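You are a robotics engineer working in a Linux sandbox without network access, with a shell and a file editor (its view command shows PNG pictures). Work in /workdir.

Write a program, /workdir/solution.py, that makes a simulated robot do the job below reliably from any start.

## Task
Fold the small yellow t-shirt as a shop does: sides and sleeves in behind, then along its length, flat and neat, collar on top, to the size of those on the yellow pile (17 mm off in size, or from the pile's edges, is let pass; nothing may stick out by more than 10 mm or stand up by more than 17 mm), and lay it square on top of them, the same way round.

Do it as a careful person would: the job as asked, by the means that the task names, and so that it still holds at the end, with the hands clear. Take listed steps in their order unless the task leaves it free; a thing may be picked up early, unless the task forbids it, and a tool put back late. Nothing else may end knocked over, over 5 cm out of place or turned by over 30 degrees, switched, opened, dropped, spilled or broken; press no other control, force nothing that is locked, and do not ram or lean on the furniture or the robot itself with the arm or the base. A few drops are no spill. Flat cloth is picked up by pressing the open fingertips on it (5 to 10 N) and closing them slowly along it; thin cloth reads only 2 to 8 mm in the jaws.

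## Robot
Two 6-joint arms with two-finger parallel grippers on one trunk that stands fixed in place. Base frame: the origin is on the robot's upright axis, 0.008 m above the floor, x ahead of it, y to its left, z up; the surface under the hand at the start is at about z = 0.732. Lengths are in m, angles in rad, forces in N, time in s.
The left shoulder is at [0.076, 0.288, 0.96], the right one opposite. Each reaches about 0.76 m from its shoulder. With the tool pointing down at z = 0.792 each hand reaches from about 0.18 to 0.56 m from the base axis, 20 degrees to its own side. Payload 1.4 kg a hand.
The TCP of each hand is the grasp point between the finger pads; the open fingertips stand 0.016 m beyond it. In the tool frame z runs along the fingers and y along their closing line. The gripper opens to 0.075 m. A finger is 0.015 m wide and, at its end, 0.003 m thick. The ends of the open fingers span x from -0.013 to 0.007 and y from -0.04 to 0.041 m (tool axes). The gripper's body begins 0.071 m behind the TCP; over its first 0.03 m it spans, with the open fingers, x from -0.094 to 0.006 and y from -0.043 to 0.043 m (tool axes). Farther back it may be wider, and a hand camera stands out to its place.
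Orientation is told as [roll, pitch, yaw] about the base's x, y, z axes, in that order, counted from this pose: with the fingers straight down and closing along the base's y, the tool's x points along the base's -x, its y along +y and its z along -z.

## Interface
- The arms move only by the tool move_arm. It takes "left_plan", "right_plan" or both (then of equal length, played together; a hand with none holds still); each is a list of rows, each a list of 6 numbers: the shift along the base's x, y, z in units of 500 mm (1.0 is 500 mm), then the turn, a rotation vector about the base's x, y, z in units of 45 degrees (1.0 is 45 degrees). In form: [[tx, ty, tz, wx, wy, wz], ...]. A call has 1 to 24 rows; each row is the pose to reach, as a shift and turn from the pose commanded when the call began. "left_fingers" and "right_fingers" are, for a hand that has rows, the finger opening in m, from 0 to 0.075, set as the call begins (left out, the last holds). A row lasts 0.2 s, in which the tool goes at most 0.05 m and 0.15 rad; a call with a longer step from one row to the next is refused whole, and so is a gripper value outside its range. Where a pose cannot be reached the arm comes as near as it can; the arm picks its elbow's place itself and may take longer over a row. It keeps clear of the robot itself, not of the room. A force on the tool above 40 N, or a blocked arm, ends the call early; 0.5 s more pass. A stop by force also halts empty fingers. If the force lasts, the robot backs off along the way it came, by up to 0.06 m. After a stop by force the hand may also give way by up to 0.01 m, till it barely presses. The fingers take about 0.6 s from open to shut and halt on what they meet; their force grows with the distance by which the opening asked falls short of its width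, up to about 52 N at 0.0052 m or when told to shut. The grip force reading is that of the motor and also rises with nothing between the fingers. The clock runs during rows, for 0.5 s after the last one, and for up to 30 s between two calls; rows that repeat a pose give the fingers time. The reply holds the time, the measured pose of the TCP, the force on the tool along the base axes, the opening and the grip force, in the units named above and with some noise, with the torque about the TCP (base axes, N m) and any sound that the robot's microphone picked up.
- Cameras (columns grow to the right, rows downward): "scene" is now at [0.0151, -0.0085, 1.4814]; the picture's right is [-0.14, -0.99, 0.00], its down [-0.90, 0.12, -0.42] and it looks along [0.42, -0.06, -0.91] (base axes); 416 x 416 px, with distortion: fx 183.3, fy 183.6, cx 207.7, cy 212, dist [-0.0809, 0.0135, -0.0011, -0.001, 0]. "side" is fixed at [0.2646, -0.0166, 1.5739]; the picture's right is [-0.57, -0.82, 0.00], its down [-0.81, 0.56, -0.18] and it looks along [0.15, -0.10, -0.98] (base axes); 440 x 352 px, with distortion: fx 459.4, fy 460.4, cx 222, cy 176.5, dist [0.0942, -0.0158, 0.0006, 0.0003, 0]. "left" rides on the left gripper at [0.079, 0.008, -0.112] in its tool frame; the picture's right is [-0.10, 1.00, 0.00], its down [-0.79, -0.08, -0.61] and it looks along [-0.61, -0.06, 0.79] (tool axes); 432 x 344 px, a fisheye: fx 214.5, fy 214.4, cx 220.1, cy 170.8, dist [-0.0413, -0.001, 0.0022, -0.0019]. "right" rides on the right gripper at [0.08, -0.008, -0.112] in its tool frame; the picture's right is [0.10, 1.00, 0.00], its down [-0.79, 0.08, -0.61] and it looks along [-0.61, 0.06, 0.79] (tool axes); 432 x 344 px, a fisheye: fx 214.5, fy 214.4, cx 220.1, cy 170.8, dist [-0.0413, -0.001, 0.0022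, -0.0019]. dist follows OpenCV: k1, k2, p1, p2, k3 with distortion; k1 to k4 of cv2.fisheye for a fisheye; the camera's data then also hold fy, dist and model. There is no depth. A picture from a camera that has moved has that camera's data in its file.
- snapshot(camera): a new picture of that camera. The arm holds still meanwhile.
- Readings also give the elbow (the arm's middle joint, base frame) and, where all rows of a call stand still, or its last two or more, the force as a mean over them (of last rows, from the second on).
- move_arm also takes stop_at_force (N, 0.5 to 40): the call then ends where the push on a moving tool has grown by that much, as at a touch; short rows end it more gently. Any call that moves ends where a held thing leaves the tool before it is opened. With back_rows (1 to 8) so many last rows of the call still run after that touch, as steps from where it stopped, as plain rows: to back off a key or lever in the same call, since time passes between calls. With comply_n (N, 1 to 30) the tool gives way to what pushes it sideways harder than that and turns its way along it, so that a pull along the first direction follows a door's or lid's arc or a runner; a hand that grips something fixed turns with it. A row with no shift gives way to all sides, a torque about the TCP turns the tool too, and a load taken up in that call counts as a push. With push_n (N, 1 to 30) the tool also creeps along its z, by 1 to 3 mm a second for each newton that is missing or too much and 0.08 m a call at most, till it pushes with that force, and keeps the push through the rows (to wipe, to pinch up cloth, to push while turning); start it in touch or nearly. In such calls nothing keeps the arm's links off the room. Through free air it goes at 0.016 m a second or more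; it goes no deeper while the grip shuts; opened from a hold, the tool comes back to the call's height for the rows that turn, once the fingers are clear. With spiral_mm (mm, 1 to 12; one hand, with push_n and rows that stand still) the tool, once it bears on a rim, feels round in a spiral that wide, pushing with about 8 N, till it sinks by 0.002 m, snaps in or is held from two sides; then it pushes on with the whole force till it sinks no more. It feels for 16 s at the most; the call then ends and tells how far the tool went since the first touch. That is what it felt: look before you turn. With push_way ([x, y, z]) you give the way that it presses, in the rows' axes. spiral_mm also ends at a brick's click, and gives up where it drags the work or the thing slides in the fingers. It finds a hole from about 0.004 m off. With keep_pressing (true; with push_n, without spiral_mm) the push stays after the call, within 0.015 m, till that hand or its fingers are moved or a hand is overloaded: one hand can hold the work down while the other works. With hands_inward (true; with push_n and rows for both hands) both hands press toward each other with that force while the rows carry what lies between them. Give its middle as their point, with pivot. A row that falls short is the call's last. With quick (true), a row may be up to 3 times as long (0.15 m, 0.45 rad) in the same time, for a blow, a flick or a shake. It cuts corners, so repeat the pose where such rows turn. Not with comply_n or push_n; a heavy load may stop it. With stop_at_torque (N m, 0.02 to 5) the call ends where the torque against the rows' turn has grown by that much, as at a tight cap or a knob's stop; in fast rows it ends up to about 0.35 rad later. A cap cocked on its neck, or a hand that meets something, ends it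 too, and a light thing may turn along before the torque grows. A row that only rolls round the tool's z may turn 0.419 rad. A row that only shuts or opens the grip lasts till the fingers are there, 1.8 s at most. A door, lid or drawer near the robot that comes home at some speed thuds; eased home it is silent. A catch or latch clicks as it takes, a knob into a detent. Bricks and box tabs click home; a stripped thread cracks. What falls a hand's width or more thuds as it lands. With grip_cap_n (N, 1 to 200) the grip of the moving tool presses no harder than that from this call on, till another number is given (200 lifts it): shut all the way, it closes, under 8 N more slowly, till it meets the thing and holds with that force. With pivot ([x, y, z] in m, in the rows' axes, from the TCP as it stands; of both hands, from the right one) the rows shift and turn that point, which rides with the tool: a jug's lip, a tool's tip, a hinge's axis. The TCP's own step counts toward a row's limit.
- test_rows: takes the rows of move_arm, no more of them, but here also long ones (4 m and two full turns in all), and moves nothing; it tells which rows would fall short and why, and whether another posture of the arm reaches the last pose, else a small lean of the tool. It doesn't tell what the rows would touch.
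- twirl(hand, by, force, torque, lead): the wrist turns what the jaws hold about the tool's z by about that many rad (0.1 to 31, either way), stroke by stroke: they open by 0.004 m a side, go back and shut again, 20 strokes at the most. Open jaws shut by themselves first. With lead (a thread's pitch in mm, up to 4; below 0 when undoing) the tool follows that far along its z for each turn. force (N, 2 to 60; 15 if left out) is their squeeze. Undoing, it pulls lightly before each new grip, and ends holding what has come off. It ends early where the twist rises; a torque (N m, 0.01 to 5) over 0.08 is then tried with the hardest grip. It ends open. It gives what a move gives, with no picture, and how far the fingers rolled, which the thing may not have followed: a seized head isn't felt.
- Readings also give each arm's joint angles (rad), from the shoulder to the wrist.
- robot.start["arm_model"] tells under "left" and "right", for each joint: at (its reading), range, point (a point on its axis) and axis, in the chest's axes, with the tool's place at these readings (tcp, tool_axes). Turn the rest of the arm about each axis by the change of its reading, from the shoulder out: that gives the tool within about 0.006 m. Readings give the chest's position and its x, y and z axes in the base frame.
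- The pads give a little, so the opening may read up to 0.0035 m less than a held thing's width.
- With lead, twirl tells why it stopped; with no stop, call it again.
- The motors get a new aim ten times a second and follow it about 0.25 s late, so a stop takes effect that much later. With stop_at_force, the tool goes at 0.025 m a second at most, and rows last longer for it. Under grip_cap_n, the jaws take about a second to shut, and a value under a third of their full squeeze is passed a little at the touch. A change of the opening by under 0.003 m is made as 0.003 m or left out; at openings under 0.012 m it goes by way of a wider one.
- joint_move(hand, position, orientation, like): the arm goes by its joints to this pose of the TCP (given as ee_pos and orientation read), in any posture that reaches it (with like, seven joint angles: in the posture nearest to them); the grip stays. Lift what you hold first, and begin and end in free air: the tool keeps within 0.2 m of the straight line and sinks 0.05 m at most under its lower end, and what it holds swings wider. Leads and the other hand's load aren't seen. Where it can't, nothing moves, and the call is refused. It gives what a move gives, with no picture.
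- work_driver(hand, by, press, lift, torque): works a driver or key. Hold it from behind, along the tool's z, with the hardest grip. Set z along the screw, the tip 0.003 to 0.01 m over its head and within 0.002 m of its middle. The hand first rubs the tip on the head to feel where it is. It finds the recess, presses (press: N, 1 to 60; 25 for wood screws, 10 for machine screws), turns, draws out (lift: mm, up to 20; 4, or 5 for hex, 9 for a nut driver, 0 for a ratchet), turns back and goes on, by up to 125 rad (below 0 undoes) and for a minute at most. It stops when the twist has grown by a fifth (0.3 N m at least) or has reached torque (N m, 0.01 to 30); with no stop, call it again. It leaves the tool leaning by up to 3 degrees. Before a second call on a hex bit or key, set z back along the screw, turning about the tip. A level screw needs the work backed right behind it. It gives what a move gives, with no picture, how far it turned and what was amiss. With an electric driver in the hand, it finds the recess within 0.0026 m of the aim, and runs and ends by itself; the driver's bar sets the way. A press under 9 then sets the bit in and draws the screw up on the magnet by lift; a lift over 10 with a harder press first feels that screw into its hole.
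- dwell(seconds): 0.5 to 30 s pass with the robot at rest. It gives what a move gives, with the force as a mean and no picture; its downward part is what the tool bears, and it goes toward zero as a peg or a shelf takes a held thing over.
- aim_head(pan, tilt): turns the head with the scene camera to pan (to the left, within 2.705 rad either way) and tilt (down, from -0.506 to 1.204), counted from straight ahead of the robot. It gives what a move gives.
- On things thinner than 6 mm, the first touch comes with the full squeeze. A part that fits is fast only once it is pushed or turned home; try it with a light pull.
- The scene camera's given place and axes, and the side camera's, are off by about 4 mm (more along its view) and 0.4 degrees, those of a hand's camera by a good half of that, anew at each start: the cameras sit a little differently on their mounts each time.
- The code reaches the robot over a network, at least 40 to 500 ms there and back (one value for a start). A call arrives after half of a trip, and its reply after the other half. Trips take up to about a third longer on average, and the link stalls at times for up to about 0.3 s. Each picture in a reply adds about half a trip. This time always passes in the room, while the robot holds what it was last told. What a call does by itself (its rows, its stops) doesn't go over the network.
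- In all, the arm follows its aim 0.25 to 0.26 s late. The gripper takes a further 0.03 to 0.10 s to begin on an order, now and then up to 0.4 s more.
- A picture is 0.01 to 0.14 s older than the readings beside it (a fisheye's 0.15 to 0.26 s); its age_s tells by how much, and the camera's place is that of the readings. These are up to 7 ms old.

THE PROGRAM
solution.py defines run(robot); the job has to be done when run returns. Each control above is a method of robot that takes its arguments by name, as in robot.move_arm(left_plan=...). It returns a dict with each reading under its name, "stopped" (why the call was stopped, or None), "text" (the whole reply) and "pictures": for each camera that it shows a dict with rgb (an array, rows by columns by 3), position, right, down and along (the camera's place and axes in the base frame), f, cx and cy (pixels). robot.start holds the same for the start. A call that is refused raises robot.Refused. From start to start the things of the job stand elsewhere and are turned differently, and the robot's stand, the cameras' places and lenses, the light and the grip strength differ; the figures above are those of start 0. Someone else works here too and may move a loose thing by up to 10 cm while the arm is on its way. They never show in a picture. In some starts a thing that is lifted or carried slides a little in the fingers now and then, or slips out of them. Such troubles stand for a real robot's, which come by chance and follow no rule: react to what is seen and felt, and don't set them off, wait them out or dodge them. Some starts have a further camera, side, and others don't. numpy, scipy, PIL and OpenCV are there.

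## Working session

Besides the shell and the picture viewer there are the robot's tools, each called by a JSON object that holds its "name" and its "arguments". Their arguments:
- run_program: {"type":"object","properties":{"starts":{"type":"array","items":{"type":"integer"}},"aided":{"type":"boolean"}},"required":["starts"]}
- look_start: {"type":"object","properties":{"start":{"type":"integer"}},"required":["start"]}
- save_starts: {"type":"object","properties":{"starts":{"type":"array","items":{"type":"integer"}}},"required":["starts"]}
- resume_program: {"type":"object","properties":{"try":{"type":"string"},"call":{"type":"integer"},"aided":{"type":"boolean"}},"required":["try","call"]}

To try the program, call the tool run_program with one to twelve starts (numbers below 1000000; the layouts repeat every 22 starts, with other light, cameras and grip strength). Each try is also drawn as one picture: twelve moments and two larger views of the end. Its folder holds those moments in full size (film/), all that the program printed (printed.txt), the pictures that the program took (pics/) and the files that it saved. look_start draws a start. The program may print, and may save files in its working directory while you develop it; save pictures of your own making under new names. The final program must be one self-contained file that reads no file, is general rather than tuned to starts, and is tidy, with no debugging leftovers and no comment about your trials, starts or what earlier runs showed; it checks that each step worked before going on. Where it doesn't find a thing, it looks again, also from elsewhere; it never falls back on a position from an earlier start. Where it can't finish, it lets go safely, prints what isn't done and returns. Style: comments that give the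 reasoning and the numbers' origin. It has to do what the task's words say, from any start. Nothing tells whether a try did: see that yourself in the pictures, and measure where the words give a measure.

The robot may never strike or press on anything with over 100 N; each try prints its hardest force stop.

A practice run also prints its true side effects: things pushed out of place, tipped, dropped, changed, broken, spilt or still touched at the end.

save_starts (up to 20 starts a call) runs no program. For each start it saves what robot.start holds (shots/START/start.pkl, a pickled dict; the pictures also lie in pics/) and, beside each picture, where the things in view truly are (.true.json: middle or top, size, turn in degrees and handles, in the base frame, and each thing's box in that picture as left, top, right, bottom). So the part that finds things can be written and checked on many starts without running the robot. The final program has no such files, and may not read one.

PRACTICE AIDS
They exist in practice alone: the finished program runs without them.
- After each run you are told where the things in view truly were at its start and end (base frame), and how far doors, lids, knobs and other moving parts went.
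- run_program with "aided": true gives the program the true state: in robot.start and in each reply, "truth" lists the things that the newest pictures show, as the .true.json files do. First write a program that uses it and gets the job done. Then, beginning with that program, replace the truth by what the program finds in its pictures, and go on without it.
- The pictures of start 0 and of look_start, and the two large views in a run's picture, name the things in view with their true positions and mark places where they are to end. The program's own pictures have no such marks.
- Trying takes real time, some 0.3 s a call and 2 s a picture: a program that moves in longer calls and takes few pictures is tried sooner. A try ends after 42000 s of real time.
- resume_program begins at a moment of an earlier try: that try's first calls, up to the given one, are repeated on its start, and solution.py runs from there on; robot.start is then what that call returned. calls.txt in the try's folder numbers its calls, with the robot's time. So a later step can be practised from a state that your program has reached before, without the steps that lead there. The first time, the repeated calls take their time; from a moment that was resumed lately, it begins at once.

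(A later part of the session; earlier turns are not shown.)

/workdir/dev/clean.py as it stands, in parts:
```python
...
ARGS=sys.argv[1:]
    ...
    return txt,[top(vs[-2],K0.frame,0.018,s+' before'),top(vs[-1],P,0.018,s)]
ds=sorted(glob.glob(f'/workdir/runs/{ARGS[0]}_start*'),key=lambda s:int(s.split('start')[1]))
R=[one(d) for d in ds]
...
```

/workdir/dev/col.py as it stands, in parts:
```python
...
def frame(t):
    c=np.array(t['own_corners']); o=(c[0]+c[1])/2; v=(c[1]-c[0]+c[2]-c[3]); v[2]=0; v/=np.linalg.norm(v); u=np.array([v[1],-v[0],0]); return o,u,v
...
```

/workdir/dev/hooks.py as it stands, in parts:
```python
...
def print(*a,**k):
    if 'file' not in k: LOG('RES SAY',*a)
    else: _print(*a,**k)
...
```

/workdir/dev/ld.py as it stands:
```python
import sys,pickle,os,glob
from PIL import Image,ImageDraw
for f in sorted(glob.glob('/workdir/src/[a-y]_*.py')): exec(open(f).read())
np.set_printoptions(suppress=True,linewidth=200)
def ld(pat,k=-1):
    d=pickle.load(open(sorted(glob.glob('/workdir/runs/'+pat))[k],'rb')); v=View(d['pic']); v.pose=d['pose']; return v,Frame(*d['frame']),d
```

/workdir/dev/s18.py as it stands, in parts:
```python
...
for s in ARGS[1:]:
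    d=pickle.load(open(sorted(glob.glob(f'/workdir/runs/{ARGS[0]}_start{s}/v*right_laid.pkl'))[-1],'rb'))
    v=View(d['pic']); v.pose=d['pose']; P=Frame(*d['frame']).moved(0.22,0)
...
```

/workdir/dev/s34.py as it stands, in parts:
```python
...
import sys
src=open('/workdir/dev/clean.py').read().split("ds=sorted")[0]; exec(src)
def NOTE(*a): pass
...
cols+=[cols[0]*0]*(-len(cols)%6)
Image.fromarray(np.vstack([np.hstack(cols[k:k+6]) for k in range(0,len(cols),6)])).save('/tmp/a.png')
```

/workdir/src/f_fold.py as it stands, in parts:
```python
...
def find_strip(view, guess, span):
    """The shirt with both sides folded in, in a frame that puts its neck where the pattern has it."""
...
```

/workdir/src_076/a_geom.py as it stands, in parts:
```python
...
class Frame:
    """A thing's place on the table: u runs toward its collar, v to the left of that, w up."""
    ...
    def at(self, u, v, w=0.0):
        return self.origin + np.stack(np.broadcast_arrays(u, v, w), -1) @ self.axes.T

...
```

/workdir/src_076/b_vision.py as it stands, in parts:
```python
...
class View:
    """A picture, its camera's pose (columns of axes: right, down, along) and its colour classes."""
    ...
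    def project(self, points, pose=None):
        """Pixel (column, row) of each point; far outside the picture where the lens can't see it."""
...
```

```bash
cd /workdir && cat src/a_geom.py src/c_rig.py
```

```text
"""Fold the yellow t-shirt as a shop does and lay it square on the yellow pile.

The shirt lies face down with its collar away from the robot. The program
1. calibrates its cameras and arms on the flat shirt, and measures the pile;
2. folds each side in, with its sleeve, by carrying that cuff across the back;
3. lays the shoulders back onto the hem with both hands, which brings the front and the collar up;
4. turns the folded shirt (the "packet") the pile's way round and draws it up onto the pile;
5. measures the result from above.
Each step is checked in a picture or by the jaws' opening, and is repeated if it failed.
Lengths are in metres and angles in radians.
"""
import cv2
import numpy as np
from scipy.ndimage import map_coordinates
from scipy.optimize import minimize
from scipy.spatial.transform import Rotation


class Trouble(Exception):
    """A step failed in a way that the program cannot put right."""


# ---------------------------------------------------------------------------
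# Geometry and the arms' kinematics
# ---------------------------------------------------------------------------

HANDS = ("left", "right")
SIDE = {"left": 1.0, "right": -1.0}
OTHER = {"left": "right", "right": "left"}
UP = np.array([0.0, 0.0, 1.0])
DOWN = np.diag([-1.0, 1.0, -1.0])       # the tool's axes at orientation [0, 0, 0]
TIP = np.array([0.001, 0.0, 0.016])     # between the fingers' pointed ends, in tool axes

# Lengths and ranges are those of arm_model, written for the six moving joints:
# swing, shoulder, elbow, wrist pitch, wrist yaw, roll.
UPPER_ARM, FOREARM, WRIST = 0.264, np.array([0.245, 0.0, 0.06]), 0.074
HAND = np.array([0.1663, 0.0, -0.044])
FLANGE = np.array([[0.0, 0.0, 1.0], [0.0, 1.0, 0.0], [-1.0, 0.0, 0.0]])
JOINT_LOW = np.array([-2.5, -1.536, 0.035, -1.536, -1.536, -2.059])
JOINT_HIGH = np.array([2.5, 2.059, 3.054, 1.536, 1.536, 2.059])


def rot_x(a):
    c, s = np.cos(a), np.sin(a)
    return np.array([[1, 0, 0], [0, c, -s], [0, s, c]])


def rot_y(a):
    c, s = np.cos(a), np.sin(a)
    return np.array([[c, 0, s], [0, 1, 0], [-s, 0, c]])


def rot_z(a):
    c, s = np.cos(a), np.sin(a)
    return np.array([[c, -s, 0], [s, c, 0], [0, 0, 1]])


def rot(vector):
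    return cv2.Rodrigues(np.asarray(vector, float))[0]


def rot_vector(matrix):
    return Rotation.from_matrix(matrix).as_rotvec()


def unit(v):
    return v / np.linalg.norm(v, axis=-1, keepdims=True).clip(1e-12)


def wrap(angle):
    return (angle + np.pi) % (2 * np.pi) - np.pi


def box_distance(points, half):
    """Distance from a box of these half sizes round the origin; below 0 inside it."""
    beyond = abs(points) - half
    return np.linalg.norm(beyond.clip(0), axis=-1) + beyond.max(-1).clip(max=0)


def best_fit(misfit, x, outlier=np.inf, rounds=5):
    """Gauss-Newton least squares in which misfits beyond outlier count for little."""
    x = np.array(x, float)
    for _ in range(rounds):
        r = misfit(x)
        slope = np.stack([(misfit(x + step) - r) / 1e-6 for step in 1e-6 * np.eye(len(x))], 1)
        weight = 1 / np.sqrt(1 + (r / outlier) ** 2)
        x = x - np.linalg.lstsq(slope * weight[:, None], r * weight, rcond=1e-6)[0]
    return x, misfit(x)


def shoulder(hand):
    return np.array([0.06, 0.3 * SIDE[hand], 0.96])


def bearing(hand, point):
    x, y, _ = point - shoulder(hand)
    return np.arctan2(y, x)


def distance(hand, point):
    return np.linalg.norm((point - shoulder(hand))[:2])


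def by_nearness(point):
    return HANDS if point[1] > 0 else HANDS[::-1]


def forward(hand, q):
    """The arm's joints (shoulder, elbow, wrist pitch, wrist centre), TCP and tool axes."""
    swing = rot_z(q[0])
    upper = swing @ rot_y(q[1])
    fore = upper @ rot_y(q[2] - np.pi / 2)
    wrist = fore @ rot_y(q[3])
    flange = wrist @ rot_z(q[4]) @ rot_x(q[5])
    joints = shoulder(hand) + np.cumsum(
        [0.02 * swing[:, 0], UPPER_ARM * upper[:, 2], fore @ FOREARM, WRIST * wrist[:, 0]], axis=0)
    return joints, joints[3] + flange @ HAND, flange @ FLANGE


def inverse(hand, tcp, axes):
    """Joint angles for a TCP pose, and the margins (rad) to the arm's limits; below 0: out of reach."""
    flange = axes @ FLANGE.T
    centre = tcp - flange @ HAND - shoulder(hand)
    swing = np.arctan2(centre[1], centre[0])
    m = rot_z(-swing) @ flange
    pitch = np.arctan2(-m[2, 0], m[0, 0])
    out = np.hypot(centre[0], centre[1]) - 0.02 - WRIST * np.cos(pitch)
    up = centre[2] + WRIST * np.sin(pitch)
    fore, span = np.hypot(FOREARM[0], FOREARM[2]), np.hypot(out, up)
    bend = np.arccos(np.clip((span**2 - UPPER_ARM**2 - fore**2) / (2 * UPPER_ARM * fore), -1, 1))
    lift = np.arctan2(out, up) - np.arctan2(fore * np.sin(bend), UPPER_ARM + fore * np.cos(bend))
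    elbow = bend + np.arctan2(FOREARM[2], FOREARM[0])
    q = np.array([swing, lift, elbow, pitch - lift - elbow + np.pi / 2,
                  np.arcsin(np.clip(m[1, 0], -1, 1)), np.arctan2(-m[1, 2], m[1, 1])])
    # A centimetre short of the stretched arm counts like 0.1 rad short of a stop.
    return q, np.concatenate([q - JOINT_LOW, JOINT_HIGH - q, [10 * (UPPER_ARM + fore - span)]])


class Frame:
    """A thing's place on the table: u runs toward its collar, v to the left of that, w up."""

    def __init__(self, x, y, z, yaw):
        self.origin, self.yaw, self.axes = np.array([x, y, z], float), yaw, rot_z(yaw)

    def at(self, u, v, w=0.0):
        return self.origin + np.stack(np.broadcast_arrays(u, v, w), -1) @ self.axes.T

    def local(self, points):
        return (points - self.origin) @ self.axes

    def moved(self, u, v, turn=0.0, w=0.0):
        return Frame(*self.at(u, v, w), self.yaw + turn)


# ---------------------------------------------------------------------------
# Moving the arms
# ---------------------------------------------------------------------------

OPEN = 0.075
# Swung out to the sides, the arms hide neither the shirt nor the pile from the head.
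PARK = {"left": np.array([1.15, 0.15, 1.65, 1.3, 0.0, 0.0]), "right": np.array([-1.45, 0.15, 1.65, 1.3, 0.0, 0.0])}
# The robot refuses poses that bring a hand near the beam that carries its arms. Fitted to test_rows'
# answers, to 5 mm: the beam's middle and half sizes, and the hand as balls (tool x, y, z, radius)
# for the camera, the motor, the two finger roots and the two fingertips.
BEAM_MIDDLE, BEAM_HALF = np.array([0.0, 0.0, 0.824]), np.array([0.147, 0.424, 0.033])
HAND_BALLS = np.array([[0.085, 0.0, -0.12, 0.03], [-0.08, 0.0, -0.072, 0.06],
                       [-0.005, 0.028, -0.061, 0.033], [-0.005, -0.028, -0.061, 0.033],
                       [-0.004, 0.016, -0.006, 0.031], [-0.004, -0.016, -0.006, 0.031]])


def aim(yaw, pitch=0.0, lean=0.0):
    """Tool axes with the camera behind and the jaws closing across the heading yaw.

    pitch swings the fingers from straight down toward that heading, lean toward its left.
    """
    return rot_z(yaw) @ rot_x(lean) @ rot_y(-pitch) @ DOWN


class Rig:
    """The robot, moved by true fingertip poses (position, tool axes)."""

    def __init__(self, robot):
        self.robot, self.reply, self.cal = robot, robot.start, Calibration()
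        self.asked, self.pile, self.facing = {}, None, None
        self.resync()

    def reading(self, hand):
        turn = Rotation.from_euler("xyz", self.reply[hand + "_orientation"]).as_matrix()
        return np.array(self.reply[hand + "_ee_pos"], float), turn @ DOWN

    def gap(self, hand):
        return self.reply[hand + "_finger_gap"]

    def resync(self, hands=HANDS):
        """Rows count from the commanded pose, which stops and pushing change; at rest in free air it is the reading."""
        self.asked.update({hand: self.reading(hand) for hand in hands})

    def tip(self, hand):
        tcp, axes = self.cal.true_pose(hand, *self.reading(hand))
        return tcp + axes @ TIP, axes

    def look(self, camera="scene"):
        view = View(self.robot.snapshot(camera=camera)["pictures"][camera])
        view.pose = self.cal.camera_pose(camera, view, self.reading(camera) if camera in HANDS else None)
        return view

    def face(self, point):
        """Turn the head to a point; the head is 0.74 m above the table."""
        self.facing, tilt = point, np.arctan2(0.74, np.hypot(point[0], point[1]))
        self.reply = self.robot.aim_head(pan=float(np.arctan2(point[1], point[0])), tilt=float(min(tilt, 1.2)))

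    def rows(self, hand, poses):
        (tcp, axes), turn, rows = self.asked[hand], np.zeros(3), []
        for p, a in poses:
            # Past half a turn, the rotation vector has to go on growing instead of jumping to the short way round.
            short = rot_vector(a @ axes.T)
            turn = min((short, short - 2 * np.pi * unit(short)), key=lambda v: np.linalg.norm(v - turn))
            rows.append(np.append((p - tcp) / 0.5, turn / (np.pi / 4)).tolist())
        return rows

    def rehearse(self, path):
        """Have the robot check a list of {hand: pose}; it also knows about its trunk and the other arm."""
        call = {}
        for hand in path[0]:
            poses = [self.cal.command(hand, *path[k][hand]) for k in np.linspace(0, len(path) - 1, 18).astype(int)]
            way = np.linspace(inverse(hand, *self.asked[hand])[0], inverse(hand, *poses[0])[0], 8)[1:-1]
            call[hand + "_plan"] = self.rows(hand, [forward(hand, q)[1:] for q in way] + poses)
        answer = self.robot.test_rows(**call)["text"]
        if "short by" in answer:
            NOTE("rehearsal", answer[:100])
            raise Trouble(answer)

    def play(self, paths, fingers=None, **options):
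        """Run lists of commanded TCP poses, 24 rows to a call. Returns why it stopped, or None."""
        count = max(map(len, paths.values()))
        for first in range(0, count, 24):
            call = dict(options)
            for hand, path in paths.items():
                call[hand + "_plan"] = self.rows(hand, (path + path[-1:] * (count - len(path)))[first:first + 24])
                if fingers is not None and first == 0:
                    call[hand + "_fingers"] = float(fingers)
            self.reply = self.robot.move_arm(**call)
            self.asked.update({hand: path[:first + 24][-1] for hand, path in paths.items()})
            # A row that falls short also ends the call, but is told under a name of its own.
            short = [f"{key}: {value}" for key, value in self.reply.items()
                     if key != "text" and isinstance(value, str) and "short by" in value]
            if self.reply["stopped"] or short:
                self.resync(paths)
                return self.reply["stopped"] or short[0]
        return None

    def follow(self, path, step=0.02, spin=0.14, fingers=None, rest=0, **options):
        """Lead the fingertips through a list of {hand: pose}, at most step metres and spin radians to a row."""
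        corners = {hand: [self.asked[hand]] + [self.cal.command(hand, *poses[hand]) for poses in path]
                   for hand in path[0]}
        rows = {hand: [] for hand in corners}
        for k in range(len(path)):
            legs = {hand: (c[k + 1][0] - c[k][0], rot_vector(c[k + 1][1] @ c[k][1].T)) for hand, c in corners.items()}
            count = 1 + int(max(max(np.linalg.norm(shift) / step, np.linalg.norm(turn) / spin)
                                for shift, turn in legs.values()))
            for hand, (shift, turn) in legs.items():
                tcp, axes = corners[hand][k]
                rows[hand] += [(tcp + s * shift, rot(s * turn) @ axes) for s in np.arange(1, count + 1) / count]
        return self.play({hand: r + r[-1:] * rest for hand, r in rows.items()}, fingers, **options)

    def go(self, goals, **options):
        return self.follow([goals], **options)

    def stay(self, hands, rows=1, fingers=None, **options):
        return self.play({hand: [self.asked[hand]] * rows for hand in hands}, fingers, **options)

    def progress(self, path):
        """The index of the {hand: pose} that the hands are nearest to."""
        def miss(hand, tip, axes):
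            return np.linalg.norm(tip - self.tip(hand)[0]) + 0.1 * np.linalg.norm(axes - self.tip(hand)[1])

        return int(np.argmin([sum(miss(hand, *pose) for hand, pose in poses.items()) for poses in path]))

    def room(self, hand, tip, axes, clear=0.015):
        """How far a pose is from the joints' limits, the beam, the table and the pile; all above 0 if it will do."""
        tcp, asked = self.cal.command(hand, tip, axes)
        beam = box_distance(tcp + HAND_BALLS[:, :3] @ asked.T - BEAM_MIDDLE, BEAM_HALF) - HAND_BALLS[:, 3]
        # Of the hand's bulk only the camera comes low.
        camera = tip + axes @ (HAND_BALLS[0, :3] - TIP)
        low = camera[2] - self.cal.table
        if self.pile:
            low = min(low, box_distance(self.pile.local(camera) + 0.05 * UP, [0.12, 0.1, 0.05]))
        return np.concatenate([inverse(hand, tcp, asked)[1] - 0.1, 10 * (beam - 0.005),
                               [10 * (low - HAND_BALLS[0, 3] - clear)]])

    def ease(self, hand, tip, angles, give, clear=0.015):
        """The pose nearest to aim(*angles) that the arm can take; each angle may be off by its give."""
        def axes(x):
            return aim(*(angles + x * give))

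        def room(x):
            return self.room(hand, tip, axes(x), clear)

        x = np.zeros(3)
        if room(x).min() < 0 and distance(hand, tip) < 0.78:
            x = minimize(lambda x: x @ x, x, method="SLSQP", bounds=[(-1, 1)] * 3,
                         constraints={"type": "ineq", "fun": room}, options={"maxiter": 25}).x
        if room(x).min() < -0.005:
            raise Trouble(f"the {hand} hand can't reach {tip.round(2)}")
        return tip, axes(x)

    def swing(self, goals, fingers=None):
        """Go through free air to these joint angles, evenly in all joints, so that no limit is met on the way."""
        starts = {hand: inverse(hand, *self.asked[hand])[0] for hand in goals}
        for count in range(1, 80):
            paths = {hand: [forward(hand, q)[1:] for q in np.linspace(starts[hand], goal, count + 1)]
                     for hand, goal in goals.items()}
            if all(np.linalg.norm(b[0] - a[0]) < 0.045 and np.linalg.norm(rot_vector(b[1] @ a[1].T)) < 0.14
                   for path in paths.values() for a, b in zip(path, path[1:])):
                break
        stopped = self.play({hand: path[1:] + path[-1:] for hand, path in paths.items()}, fingers)
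        if stopped:
            raise Trouble("an arm was stopped on its way: " + stopped)

    def travel(self, goals, fingers=None):
        self.swing({hand: inverse(hand, *self.cal.command(hand, *pose))[0] for hand, pose in goals.items()}, fingers)

    def park(self, hands=HANDS):
        away = [hand for hand in hands if np.linalg.norm(self.asked[hand][0] - forward(hand, PARK[hand])[1]) > 0.02]
        if away:
            self.swing({hand: PARK[hand] for hand in away})
```

```bash
cd /workdir && cat > dev/s36.py <<'E'
"""s36.py RUN starts: hand pictures at the shoulders with the head's traced outline"""
import sys
src=open('/workdir/dev/clean.py').read().split("ds=sorted")[0]; exec(src)
def NOTE(*a): pass
def ld(f):
    d=pickle.load(open(f,'rb')); v=View(d['pic']); v.pose=d['pose']; return v,Frame(*d['frame']),d
rows=[]
for s in ARGS[1:]:
    dd=f'/workdir/runs/{ARGS[0]}_start{s}'
    fs=sorted(glob.glob(dd+'/v*.pkl')); k=[i for i,f in enumerate(fs) if 'bite' in f][0]
    hv,HF,_=ld([f for f in fs[:k] if 'strip' in f][-1]); strip=find_strip(hv,HF,0.15)
    ims=[]
    for f in fs[k:k+2]:
        v,F,d=ld(f)
        a=d['pic']['rgb'].astype(np.float32); a*=200/np.percentile(a[100:200,140:300,0],90); a=cv2.resize(a.clip(0,255).astype(np.uint8),None,fx=1.5,fy=1.5,interpolation=2)
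        for e,c in((strip.sides['left'],(0,0,255)),(strip.sides['right'],(0,0,255)),(strip.far,(255,0,0))):
            for p in v.project(strip.frame.at(*e.T,0.008)): cv2.circle(a,tuple(np.int32(1.5*p)),1,c,-1)
        a=a[:400].copy(); cv2.putText(a,s,(3,12),0,0.5,(255,0,255)); ims.append(a)
    rows.append(np.hstack(ims))
Image.fromarray(np.vstack(rows)).save('/tmp/a.png')
E
python3 dev/s36.py 078 13 6 4
```

```text
(no output)
```

View /tmp/a.png

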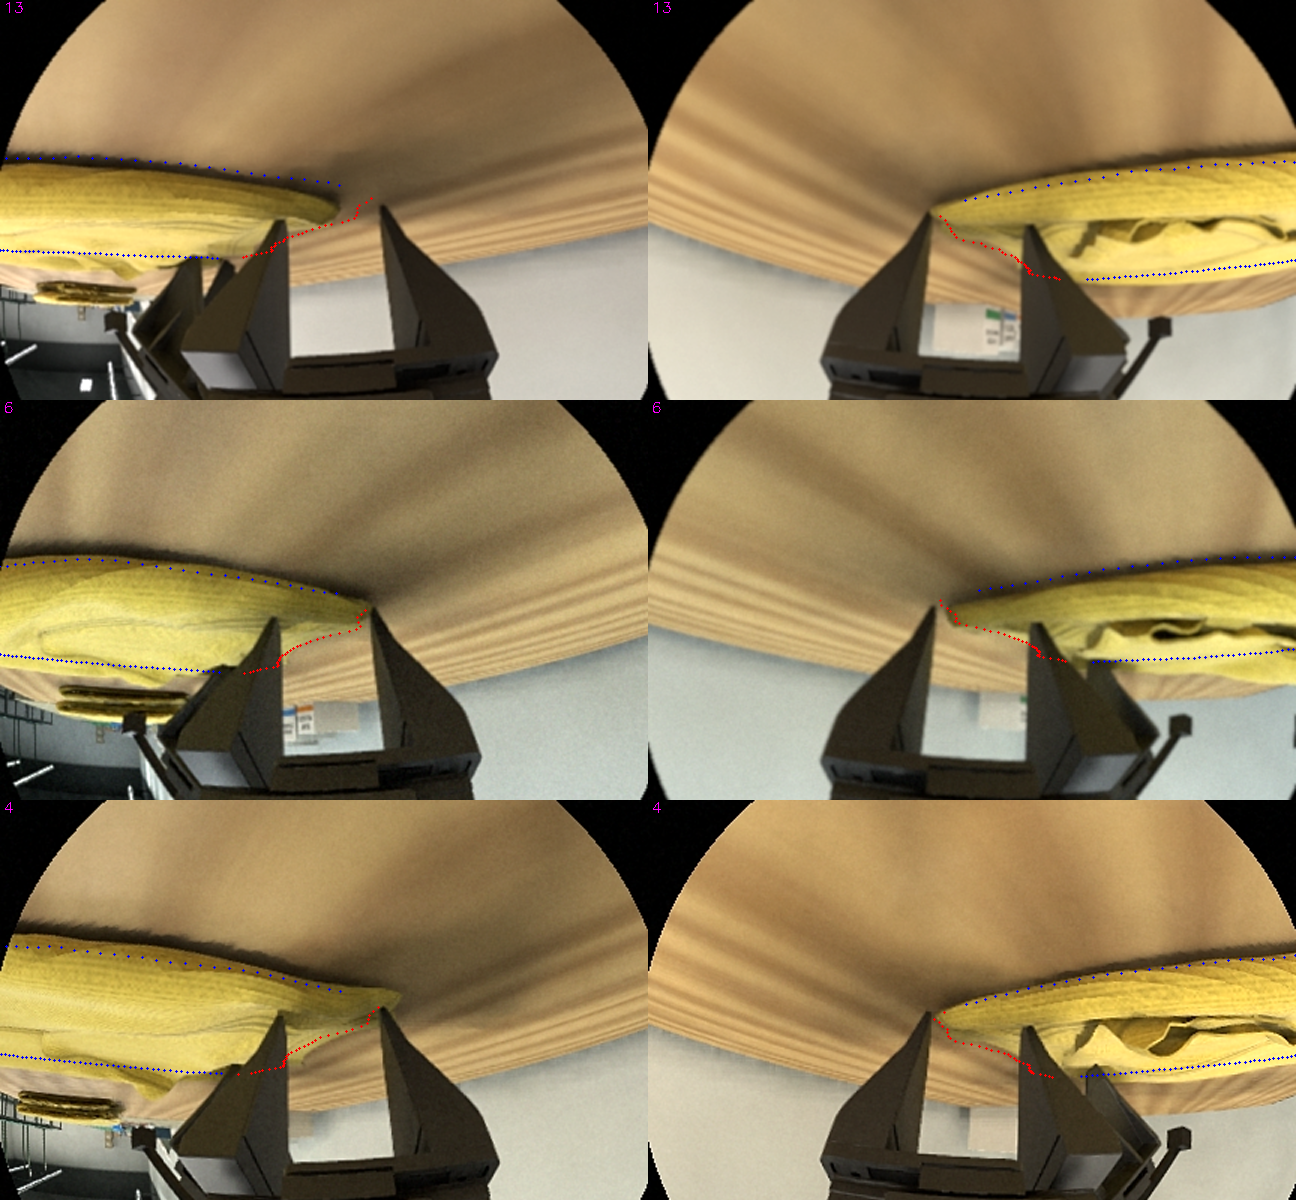

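```bash
cd /workdir && cat dev/recal.py; cat dev/s35.py; nproc; ls runs | sed 's/_start.*//' | sort | uniq -c | tr '\n' ' '; for s in 13 15 16 19 28 35 37 4 5 6 776767 9; do echo -n "$s: "; for d in runs/*_start$s old/*/*_start$s; do [ -d $d/pics ] && n=$(ls $d/pics | grep -c '_left.png') && [ $n -ge 7 ] && echo -n "$d "; done; echo; done
```

```text
"""recal.py RUN START : replay the calibration on a try's saved pictures"""
exec(open('/workdir/dev/ld.py').read())
import json
def NOTE(*a): print(*a)
def pic(f): d=json.load(open(f[:-4]+'.json')); d['rgb']=np.array(Image.open(f).convert('RGB')); d['file']=f; return d
S0=pickle.load(open('/workdir/shots/0/start.pkl','rb')); MOUNT={}
for h in HANDS:
    A=Rotation.from_euler('xyz',S0[h+'_orientation']).as_matrix()@DOWN; p,R=View(S0['pictures'][h]).told; MOUNT[h]=(A.T@(p-S0[h+'_ee_pos']),A.T@R)
class Fake(Rig):
    def __init__(s,d):
        s.files=[f for f in sorted(glob.glob(d+'/pics/*.png')) if '/000_' not in f]; s.cal=Calibration(); s.pile=None; s.rd={}; s.views=[]
    def face(s,p): pass
    def travel(s,*a,**k): pass
    def park(s,*a): pass
    def reading(s,h): return s.rd[h]
    def look(s,camera='scene'):
        while camera not in s.files[0]: s.files.pop(0)
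        v=View(pic(s.files.pop(0))); s.views.append(v)
        if camera in HANDS: A=rot(rot_vector(v.told[1]@MOUNT[camera][1].T)); s.rd[camera]=(v.told[0]-A@MOUNT[camera][0],A)
        v.pose=s.cal.camera_pose(camera,v,s.rd.get(camera)); return v
if __name__=='__main__':
    rig=Fake(f'/workdir/runs/{sys.argv[1]}_start{sys.argv[2]}')
    m,so,di=Calibration.match,Calibration.solve,disturbed
    def match(v,s): r=m(v,s); print(os.path.basename(v.lens['file'])[:5],r and len(r[0]),end=' '); return r
    def solve(s,*a): r=so(s,*a); print('misfit %.2f'%r[1]); return r
    def disturbed(*a): print('disturbed',di(*a)); raise KeyError
    Calibration.match,Calibration.solve=staticmethod(match),solve
    try: calibrate(rig)
    except (KeyError,Trouble): pass
__name__='x'
exec(open('/workdir/dev/s27.py').read())
LIN=pickle.load(open('/workdir/state/lin.pkl','rb'))
S=np.array(Calibration.ARM_SPREAD)
def sp(**k):
    s=S.copy()
    for n,v in k.items(): s[dict(x=6,y=7,z=8,tx=9,ty=10,q0=11,q1=12,q2=13)[n]]=v
    return list(s)
base=np.array([fit(l,{})[0] for l in LIN.values()])
def test(name,keys,s):
    R=[fit(l,keys,s) for l in LIN.values()]; g=base-[r[0] for r in R]
    print(name.ljust(22),'gain %.1f'%g.mean(),g.reshape(-1,2).mean(1).round().astype(int)); return np.array([r[1] for r in R])
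test('y wide',{},sp(y=0.02))
test('yz wide',{},sp(y=0.02,z=0.02))
test('radial',{'l0':0.02},sp(x=0.005))
test('radial+l0y',{'l0':0.02,'l0y':0.02},sp(x=0.005))
test('hand',{'hx':0.02,'hy':0.02,'hz':0.02},sp(x=0.005))
test('joints',{},sp(x=0.005,q0=0.05,q1=0.1,q2=0.1))
X=test('all',{'l0':0.02,'l0y':0.02,'hx':0.02,'hy':0.02,'hz':0.02},sp(y=0.02,z=0.02,q0=0.03))
names='c0 c1 c2 c3 c4 c5 x y z tx ty q0 q1 q2 q3 q4 q5 sag'.split()+K
for h,o in (('left',10),('right',10+N)):
    E=X[:,o:o+N]; A=np.c_[E[:,14:17],np.ones(len(E))]
    for n in 'x y z tx ty q0 q1 q2 l0 l0y hx hy hz'.split():
        y=E[:,names.index(n)]; c=np.linalg.lstsq(A,y,rcond=None)[0]; print(h,n.ljust(4),'per q3,q4,q5 %6.3f %6.3f %6.3f  const %5.1f  rest %.1f'%(*c[:3],c[3]*1e3,np.std(y-A@c)*1e3))
2
      1 003       1 004       6 006       6 007       1 008       2 009       8 010      12 011       8 012       8 013       8 014      12 015       1 016       4 017       2 018      12 019       1 020       1 021       1 022       1 023       1 024      12 025       1 026       1 027       1 028      12 029      12 030      12 031       1 032       1 033      12 034       1 035       1 036       1 037       1 038       1 039       1 040      12 041      12 042      12 043      12 044      12 045      10 046      12 047       1 048       1 049      12 050      12 051      10 052       1 053       1 054      12 055       1 056      11 057      12 058      12 059      12 060      12 061      12 062      12 063      12 064      12 065      12 066      12 067      12 068      12 069      11 070      12 071       1 073      12 074      12 075      12 076      12 077      12 078 13: runs/006_start13 runs/019_start13 
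15: runs/019_start15 
16: runs/043_start16 
19: runs/006_start19 runs/007_start19 runs/010_start19 
28: runs/055_start28 
35: runs/055_start35 
37: runs/050_start37 
4: runs/004_start4 runs/006_start4 runs/019_start4 
5: runs/043_start5 
6: runs/019_start6 
776767: runs/071_start776767 runs/075_start776767 
9: runs/019_start9 
```

```bash
cd /workdir && cat dev/s27.py; cat dev/ld.py; python3 - <<'E'
import pickle
L=pickle.load(open('/workdir/state/lin.pkl','rb')); print(list(L.keys()))
E
ls state | head -80; sed -n 1,200p src/g_place.py
```

```text
"""which extra terms of the arm model lower the misfit"""
import sys
exec(open('/workdir/dev/ld.py').read())
np.set_printoptions(precision=1,suppress=True,linewidth=220)
D=pickle.load(open('/workdir/state/shots.pkl','rb'))
def mkview(l): v=View.__new__(View); v.lens,v.told=l; v.pose=v.told; return v
def fwd(hand,q,x):
    """x: dict of geometric errors"""
    g=lambda k:x.get(k,0.0)
    swing=rot_z(q[0]); upper=swing@rot_x(g('tw1'))@rot_y(q[1]); fore=upper@rot([g('tw2x'),0,g('tw2z')])@rot_y(q[2]-np.pi/2)
    wrist=fore@rot([g('tw3x'),0,g('tw3z')])@rot_y(q[3]); flange=wrist@rot_x(g('tw4'))@rot_z(q[4])@rot_y(g('tw5'))@rot_x(q[5])
    p=shoulder(hand)+swing@[0.02+g('l0'),g('l0y'),0]+(UPPER_ARM+g('l1'))*upper[:,2]+fore@(FOREARM*(1+4*g('l2')))+(WRIST+g('l3'))*wrist[:,0]
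    return p+flange@(HAND+[g('hx'),g('hy'),g('hz')]),flange@rot([0,g('ty'),g('tz')])@FLANGE
def true_pose(hand,tcp,axes,e,x,prev=None):
    g=lambda k:x.get(k,0.0)
    q=inverse(hand,tcp,axes)[0]; J,mt,ma=forward(hand,q); p=q[1]+q[2]+q[3]-np.pi/2
    dq=e[11:17]+[0,0,0,0,e[17]*np.sin(q[4])*np.cos(q[1]+q[2]+q[3]),0]
    r=np.linalg.norm((J-J[0])[:,:2],axis=1); r[1]=UPPER_ARM*np.sin(q[1]); rh=r[3]+0.1*np.cos(p)*np.cos(q[4])
    dq=dq+[0,g('sag1')*(0.5*r[1]+0.5*r[2]+rh-0.7)/0.5,g('sag2')*(0.5*r[2]+rh-1.5*r[1]-0.35)/0.25,g('sag3')*np.cos(p)*np.cos(q[4]),0,g('sag5')*np.cos(p)*np.sin(q[5])]
    mid=np.array([-0.6*SIDE[hand],0.5,1.6,0.8,0,0])
    dq=dq+[g('gain%d'%k)*(q[k]-mid[k])+g('quad%d'%k)*(q[k]-mid[k])**2 for k in range(6)]
    if prev is not None: dq=dq+[g('lash%d'%k)*np.sign(q[k]-prev[k]) for k in range(6)]
    dq=dq+[0,0,0,g('gl3')*np.tanh(10*(np.cos(p)*0.17-0.044*np.sin(p)*np.cos(q[5])*0.5)/0.17),g('gl4')*np.tanh(10*q[4]),0]
    t,a=fwd(hand,q+dq,x); tilt=rot([e[9],e[10],0.0]); t=shoulder(hand)+e[6:9]+tilt@(t-shoulder(hand))
    return tcp+t-mt,tilt@a@ma.T@axes
EXTRA={**{k:0.01 for k in 'tw1 tw2x tw2z tw3x tw3z tw4 tw5 ty tz'.split()},**{k:0.005 for k in 'l0 l0y l1 l2 l3 hx hy hz'.split()},
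       **{k:0.02 for k in 'sag1 sag2 sag3 sag5'.split()},**{f'{n}{k}':s for n,s in (('gain',0.02),('quad',0.02),('lash',0.005)) for k in range(6)},'gl3':0.01,'gl4':0.01}
K=list(EXTRA); N=18+len(K)
def linear(T):
    shots=[(c,mkview(v),r,e) for c,v,r,e in T['shots']]; tips=[(h,mkview(v),e,f) for h,v,e,f in T['tips']]
    parts={'scene':slice(4,10),'left':slice(10,10+N),'right':slice(10+N,10+2*N)}
    def f(x):
        F=Frame(*x[:4]); rows=[]; prev=dict(PARK)
        for c,v,rd,(local,found,across) in shots:
            e=x[parts[c]]; p,A=v.told
            if c in HANDS:
                t,a=true_pose(c,*rd,e,dict(zip(K,e[18:])),prev[c]); prev[c]=inverse(c,*rd)[0]; R=a@rd[1].T; p,A=t+R@(p-rd[0]),R@A
            rows.append((2.0 if c=='scene' else 0.4)*np.sum((v.project(F.at(*local.T),(p+A@e[:3],A@rot(e[3:6])))-found)*across,1))
        for h,v,ends,found in tips:
            e,(p,A)=x[parts[h]],v.told; rows.append((v.project(ends,(p+A@e[:3],A@rot(e[3:6])))-found).ravel())
        return np.concatenate(rows)
    z=np.zeros(len(K)); E=T['errors']; x0=np.concatenate([T['S'],E['scene'],E['left'],z,E['right'],z]); r=f(x0)
    return x0,r,np.stack([(f(x0+s)-r)/1e-6 for s in 1e-6*np.eye(len(x0))],1)
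def fit(L,keys,spread=None):
    x0,r,J=L; a=list(spread or Calibration.ARM_SPREAD)+[keys.get(k,1e-9) for k in K]; s=np.array([1e3]*4+Calibration.HEAD_SPREAD+2*a)
    H=J.T@J+np.diag(s**-2.0); d=-np.linalg.solve(H,J.T@r+x0*s**-2.0*(s<1)); x=x0+d
    return np.sum((r+J@d)**2)+np.sum((x/s)[4:]**2)+np.linalg.slogdet(H*np.outer(s,s))[1],x
if __name__=='__main__':
    LIN={(L,k):linear(T) for L in sorted(D) for k,T in enumerate(D[L])}; pickle.dump(LIN,open('/workdir/state/lin.pkl','wb'))
    keys={}
    for _ in range(6):
        base=np.array([fit(l,keys)[0] for l in LIN.values()])
        gain={k:base-[fit(l,{**keys,k:EXTRA[k]})[0] for l in LIN.values()] for k in K if k not in keys}
        top=sorted(gain,key=lambda k:-gain[k].mean()); print('base %.0f'%base.mean(),[(k,round(gain[k].mean(),1),round(gain[k][26:28].mean())) for k in top[:7]]); print('   ',gain[top[0]][::2].round())
        keys[top[0]]=EXTRA[top[0]]
import sys,pickle,os,glob
from PIL import Image,ImageDraw
for f in sorted(glob.glob('/workdir/src/[a-y]_*.py')): exec(open(f).read())
np.set_printoptions(suppress=True,linewidth=200)
def ld(pat,k=-1):
    d=pickle.load(open(sorted(glob.glob('/workdir/runs/'+pat))[k],'rb')); v=View(d['pic']); v.pose=d['pose']; return v,Frame(*d['frame']),d
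[(0, 0), (0, 1), (1, 0), (1, 1), (2, 0), (2, 1), (3, 0), (3, 1), (4, 0), (4, 1), (5, 0), (5, 1), (6, 0), (6, 1), (7, 0), (7, 1), (8, 0), (8, 1), (9, 0), (9, 1), (10, 0), (10, 1), (11, 0), (11, 1), (12, 0), (12, 1), (13, 0), (13, 1), (14, 0), (14, 1), (15, 0), (15, 1), (16, 0), (16, 1), (17, 0), (17, 1), (18, 0), (18, 1), (19, 0), (19, 1), (20, 0), (20, 1), (21, 0), (21, 1)]
cal_0.pkl
cal_1.pkl
cal_10.pkl
cal_107.pkl
cal_11.pkl
cal_12.pkl
cal_129.pkl
cal_13.pkl
cal_14.pkl
cal_15.pkl
cal_151.pkl
cal_16.pkl
cal_17.pkl
cal_173.pkl
cal_18.pkl
cal_19.pkl
cal_195.pkl
cal_2.pkl
cal_20.pkl
cal_21.pkl
cal_217.pkl
cal_22.pkl
cal_23.pkl
cal_239.pkl
cal_24.pkl
cal_25.pkl
cal_26.pkl
cal_261.pkl
cal_27.pkl
cal_28.pkl
cal_283.pkl
cal_29.pkl
cal_3.pkl
cal_30.pkl
cal_31.pkl
cal_32.pkl
cal_33.pkl
cal_34.pkl
cal_35.pkl
cal_36.pkl
cal_37.pkl
cal_38.pkl
cal_39.pkl
cal_4.pkl
cal_40.pkl
cal_41.pkl
cal_42.pkl
cal_43.pkl
cal_45.pkl
cal_5.pkl
cal_517054.pkl
cal_59.pkl
cal_6.pkl
cal_63.pkl
cal_7.pkl
cal_776767.pkl
cal_8.pkl
cal_85.pkl
cal_9.pkl
edge.pkl
lay.pkl
lin.pkl
shots.pkl
steer_069.pkl
steer_070.pkl
steer_all.pkl


# ---------------------------------------------------------------------------
# Laying the folded shirt on the pile
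# ---------------------------------------------------------------------------

# Only the right hand reaches the pile, and a shirt that hangs from one hand comes unfolded. So the hand takes
# the right corner of the fold, which holds all layers, and draws the packet up over the pile's far left corner.
PACKET = FOLDED * [1.02, 1.04]
PRINT_HEIGHT = 0.025    # the packet's thickness at its print
DIAGONAL = 0.73         # from the held corner to the packet's centre of weight, counted from its u axis
# Drawn by a corner, the packet follows like a trailer whose axle lies on that diagonal,
# this far behind the packet's middle and behind the fingers.
AXLE, DRAWBAR = 0.1, 0.21
# Straight along the diagonal it would hook over the pile's corner like a cap, and take the top shirt along.
SLANT = 0.4
# Cloth pulled round the pile's edge grips it like a rope on a capstan. So the fingers start high, and come down
# by this slope to the packet's own thickness over the pile.
DRAW_SLOPE, DRAW_HEIGHT = 0.3, 0.02
CORNER_OPENING = 0.055
# The jaws close along the diagonal. They lean so that one fingertip meets the table as the other meets the packet.
CORNER_HEADING, CORNER_LEAN = -0.8, 0.25
CORNER_GIVE = np.array([0.2, 0.75, 0.1])        # at this pinch only the pitch may be far off
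INWARD = np.array([-np.sin(CORNER_HEADING), np.cos(CORNER_HEADING)])
CREEP = 0.007           # the upper half, with the print, creeps toward the fingers, ahead of the packet's outline
LAST_SLANT = 0.08       # the pinched cloth has play, so the packet is always swung square from this side
SWING_DRAG = 0.035      # a swing also drags the packet on, by this much for each radian
TOLERANCE = 0.017       # from the task


def find_print(view, guess, span=0.07):
    """The print on the shirt's front: a frame at its round emblem, with u pointing away from the words under it."""
    grid = np.stack(np.meshgrid(*[0.0015 * np.arange(-100, 101)] * 2, indexing="ij"), -1)
    ink, radius = view.classes(guess.at(grid[..., 0], grid[..., 1])) < 1, np.linalg.norm(grid, axis=-1)
    # The emblem is a disc of 32 mm radius with bare cloth round it; the words lie 45 to 70 mm from its middle.
    disc, rim = radius[69:-69, 69:-69] < 0.033, abs(radius[69:-69, 69:-69] - 0.041) < 0.005
    score = cv2.filter2D(np.float32(ink), -1, disc / disc.sum() - 1.5 * rim / rim.sum()) * (radius < span)
    if score.max() < 0.25:
        return None
    middle, spots = grid.reshape(-1, 2)[score.argmax()], grid[ink]
    for _ in range(2):
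        middle = spots[np.linalg.norm(spots - middle, axis=1) < 0.04].mean(0)
    away = np.sum(middle - spots[abs(np.linalg.norm(spots - middle, axis=1) - 0.056) < 0.013], axis=0)
    return guess.moved(*middle, np.arctan2(away[1], away[0]))


def triangulate_print(views, guess):
    """Where the emblem is, by these pictures' lines of sight (the first one's if they don't meet), or None."""
    rows, sums = [0.2 * UP[None]], [0.2 * guess.origin[2:]]     # the guessed height counts a little too
    for view in views:
        emblem = find_print(view, guess)
        if emblem:
            sight = unit(emblem.origin - view.pose[0])
            rows.append(np.eye(3) - np.outer(sight, sight))
            sums.append(rows[-1] @ emblem.origin)
    if len(rows) == 1:
        return None
    rows, sums = np.vstack(rows), np.concatenate(sums)
    point = np.linalg.lstsq(rows, sums, rcond=None)[0]
    NOTE("tri", len(rows) // 3, np.linalg.norm(rows @ point - sums) * 1e3, (point[2] - guess.origin[2]) * 1e3)
    return point if np.linalg.norm(rows @ point - sums) < 0.007 else triangulate_print(views[:1], guess)


def measure_packet(view, guess):
    """The packet as seen from above, in a frame at its middle, with its size and its emblem's place."""
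    emblem = find_print(view, guess.moved(0, 0, w=PRINT_HEIGHT))
    if emblem is None:
        raise Trouble("the folded shirt does not show its front")
    if np.cos(emblem.yaw - guess.yaw) < 0:
        guess = guess.moved(0.0, 0.0, np.pi)
    packet = Piece(view, search(view, PACKET, guess, 0.012, 0.06), -LENGTH / 2, LENGTH / 2, 0.02)
    if min(len(packet.near), len(packet.far)) < 8:
        raise Trouble("the folded shirt's ends can't be made out")
    near, far = np.median(packet.near[:, 0]), np.sort(packet.far[:, 0])[-2]
    packet = Piece(view, packet.frame.moved((near + far) / 2, 0.0), (near - far) / 2, (far - near) / 2, 0.02)
    packet.length, packet.emblem = far - near, packet.frame.local(emblem.origin)[:2]
    NOTE("packet", packet.length * 1e3, packet.widths * 1e3, guess.local(packet.frame.origin)[:2] * 1e3, np.degrees(wrap(packet.frame.yaw - guess.yaw)), "em", packet.emblem * 1e3)
    return packet


def locate_packet(view, guess, span):
    frame, share = fit_outline(view, PACKET, search(view, PACKET, guess, 0.012, span), 0.012, (5, 4))
    NOTE("located", share * 100, guess.local(frame.origin)[:2] * 1e3, np.degrees(wrap(frame.yaw - guess.yaw)))
    if share < 0.3:
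        raise Trouble("the folded shirt can't be made out")
    return frame, view


def starting_place(rig, view):
    """Where the packet is drawn from: 4 cm off the pile, at as little slant as reach and free table allow."""
    def check(slant):
        spot = rig.pile.moved(0.0, 0.0, DIAGONAL).moved(AXLE, 0.0, slant).at(0.2, 0.0)
        place = Frame(*spot[:2], rig.cal.table, rig.pile.yaw + slant)
        if (min(distance(hand, spot) for hand in HANDS) > SLIDE_REACH - 0.022
                or beyond(place.at(*outline_points(1.23 * PACKET)[0].T)) > 0.004):
            raise Trouble("there is no room beside the pile")
        return place

    beyond = overhang_gauge(view, rig.cal.table)
    return first_plan(check, np.append(np.arange(SLANT, 1.1, 0.05), 0.0))


def plan_slide(rig, start, goal):
    """One hand presses on the packet's middle and takes it to the goal, or part of the way there."""
    def plan(option):
        turn, end, hand = option
        way = [Frame(*(start.origin + s * (end - start.origin)), start.yaw + s * turn) for s in np.linspace(0, 1, 12)]
        if min(pile_distance(rig, frame, PACKET) for frame in way[1:]) < min(0.012, pile_distance(rig, start, PACKET)):
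            raise Trouble("the pile is in the way")
        far = max(way[0], way[-1], key=lambda frame: distance(hand, frame.origin))
        if distance(hand, far.origin) > SLIDE_REACH:
            raise Trouble("the folded shirt is out of reach")
        # Far out, the hand has to slant along the arm, and to press on the near side of the middle.
        heading = bearing(hand, far.origin) - far.yaw
        u, v = min(0.0, PRESS_REACH + 0.01 - distance(hand, far.origin)) * np.array([np.cos(heading), np.sin(heading)])
        if abs(turn) > 0.6:     # a wide turn needs the wrist's roll in both directions
            heading = bearing(hand, (start.origin + end) / 2) - start.yaw - turn / 2
        return plan_shove(rig, start, way[-1], {hand: (u, v, heading, 0.0)})

    turn = wrap(goal.yaw - start.yaw)
    aside = goal.origin + 0.1 * rig.pile.axes[:, 1]     # from here the way to the goal is free of the pile
    ends = [goal.origin] + [start.origin + share * (aside - start.origin) for share in (1.0, 0.7, 0.5, 0.3, 0.0)]
    return first_plan(plan, [(turn * part, end, hand) for part in (1.0, 0.5) for end in ends for hand in HANDS[::-1]])


def bring_beside_pile(rig, frame):
    """Turn and slide the packet to its starting place, and measure both it and the pile afresh."""
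    for _ in range(2 * TRIES):
        TAG("turn", frame.moved(-0.22, 0))
        frame, view = look_for(rig, frame.origin, lambda view, span: locate_packet(view, frame, span))
        goal = starting_place(rig, view)
        NOTE("goal", np.degrees(goal.yaw - rig.pile.yaw), goal.local(frame.origin)[:2] * 1e3, np.degrees(wrap(frame.yaw - goal.yaw)), pile_distance(rig, frame, PACKET) * 1e3)
        # A nearly stretched arm hardly turns the packet and may push it out of reach, so more is left to the draw.
        stretched = min(distance(hand, goal.origin) for hand in HANDS) > CARRY_REACH
        off, askew = (0.04, 0.28) if stretched else (0.03, 0.12)
        if (np.linalg.norm(frame.origin - goal.origin) < off and abs(wrap(frame.yaw - goal.yaw)) < askew
                and pile_distance(rig, frame, PACKET) > 0.018):
            TAG("pile2", rig.pile.moved(-0.22, 0))
            find_pile(rig)
            TAG("packet", frame.moved(-0.22, 0))
            packet = measure_packet(look_from_above(rig, frame), frame)
            size = np.array([packet.length, packet.widths.mean()])
            if abs(size - np.ptp(PACKET, axis=0)).max() > TOLERANCE + 0.005:    # measured to about 5 mm
                raise Trouble("the folded shirt has not come out at the pile's size")
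            if np.cos(packet.frame.yaw - goal.yaw) > 0.9:       # the outline alone doesn't tell collar from fold
                return packet
            frame = packet.frame
        else:
            frame = shove(rig, view, plan_slide(rig, frame, goal))
    raise Trouble("the folded shirt could not be brought beside the pile")


def corner_pose(rig, corner, height, give=LOOSE):
    """The right hand's pose at the origin of a frame that is turned like the packet."""
    angles = corner.yaw + CORNER_HEADING, 0.0, CORNER_LEAN
    return {"right": rig.ease("right", corner.at(0.0, 0.0, height), angles, give)}


def draw_onto_pile(rig, corner, grip, emblem):
    """Draw the held packet home, steering by its print. grip and emblem are places (u, v) on the packet.

    Returns the corner's last frame, and whether the packet has arrived.
    """
    def place(hitch, turn):
        return track.moved(*hitch, turn - DIAGONAL)

    def drawbar(turn):
        return np.array([np.cos(turn), np.sin(turn)])

    def stride(turn):
        swung = hitch + DRAWBAR * (drawbar(askew) - drawbar(turn)) - 0.3 * step * drawbar(turn)
        end, height = swung - 0.7 * step * drawbar(turn), DRAW_HEIGHT + DRAW_SLOPE * max(along - step, 0.0)
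        return turn, end, [corner_pose(rig, place(spot, turn), height) for spot in (swung, end)]

    # In the track's frame the packet comes in along +u; hitch is the fingers' place and home their goal.
    track = rig.pile.moved(0.0, 0.0, DIAGONAL)
    home, target = (track.local(rig.pile.at(*spot))[:2] for spot in (grip, emblem))
    hitch, turn = track.local(corner.origin)[:2], wrap(corner.yaw - rig.pile.yaw)
    axle = hitch - home + DRAWBAR * (drawbar(turn) - drawbar(0.0))
    if np.linalg.norm(axle) > 0.13:
        # Up over the pile's edge, and straight for the axle's goal until the print lies on top.
        start, turn = hitch, np.arctan2(axle[1], axle[0])
        hitch = home + [DRAWBAR, 0.0] + (0.115 - DRAWBAR) * drawbar(turn)
        path = [corner_pose(rig, place(start + share * (hitch - start), turn), height)
                for share, height in ((0.1, 0.024), (0.3, 0.044), (0.8, 0.055), (1.0, DRAW_HEIGHT + 0.1 * DRAW_SLOPE))]
    else:
        path = [corner_pose(rig, place(hitch, turn), DRAW_HEIGHT)]
    # Far out the hand has to tilt for reach, and the packet then runs about 5 mm wide of its line.
    lead = np.interp(distance("right", rig.pile.at(*grip)), (0.43, 0.46), (0.0, 0.005))
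    before, reckoned = 0.0, None
    for _ in range(2 * TRIES):
        if not carry(rig, path, step=0.017):
            return place(track.local(rig.tip("right")[0])[:2], turn), False
        guess = place(hitch, turn).moved(*(emblem - grip), w=PRINT_HEIGHT)
        seen = triangulate_print([rig.look("right"), rig.look()], guess)
        # Unseen, the print is taken to follow the fingers; the pinch has gathered 15 mm of the cloth between them.
        middle = (track.local(guess.origin) - [0.015, 0, 0] if seen is None else track.local(seen))[:2] - target
        askew = np.arcsin(np.clip((middle[1] - hitch[1] + home[1]) / (target[0] - home[0]), -0.9, 0.9))
        # The cloth bends at the fingers: by a fifth of the last swing, and by 0.03 rad under the pull alone.
        along, aside = middle + [CREEP, 0.0] + AXLE * (drawbar(askew - 0.2 * (askew - before) - 0.03) - drawbar(0.0))
```

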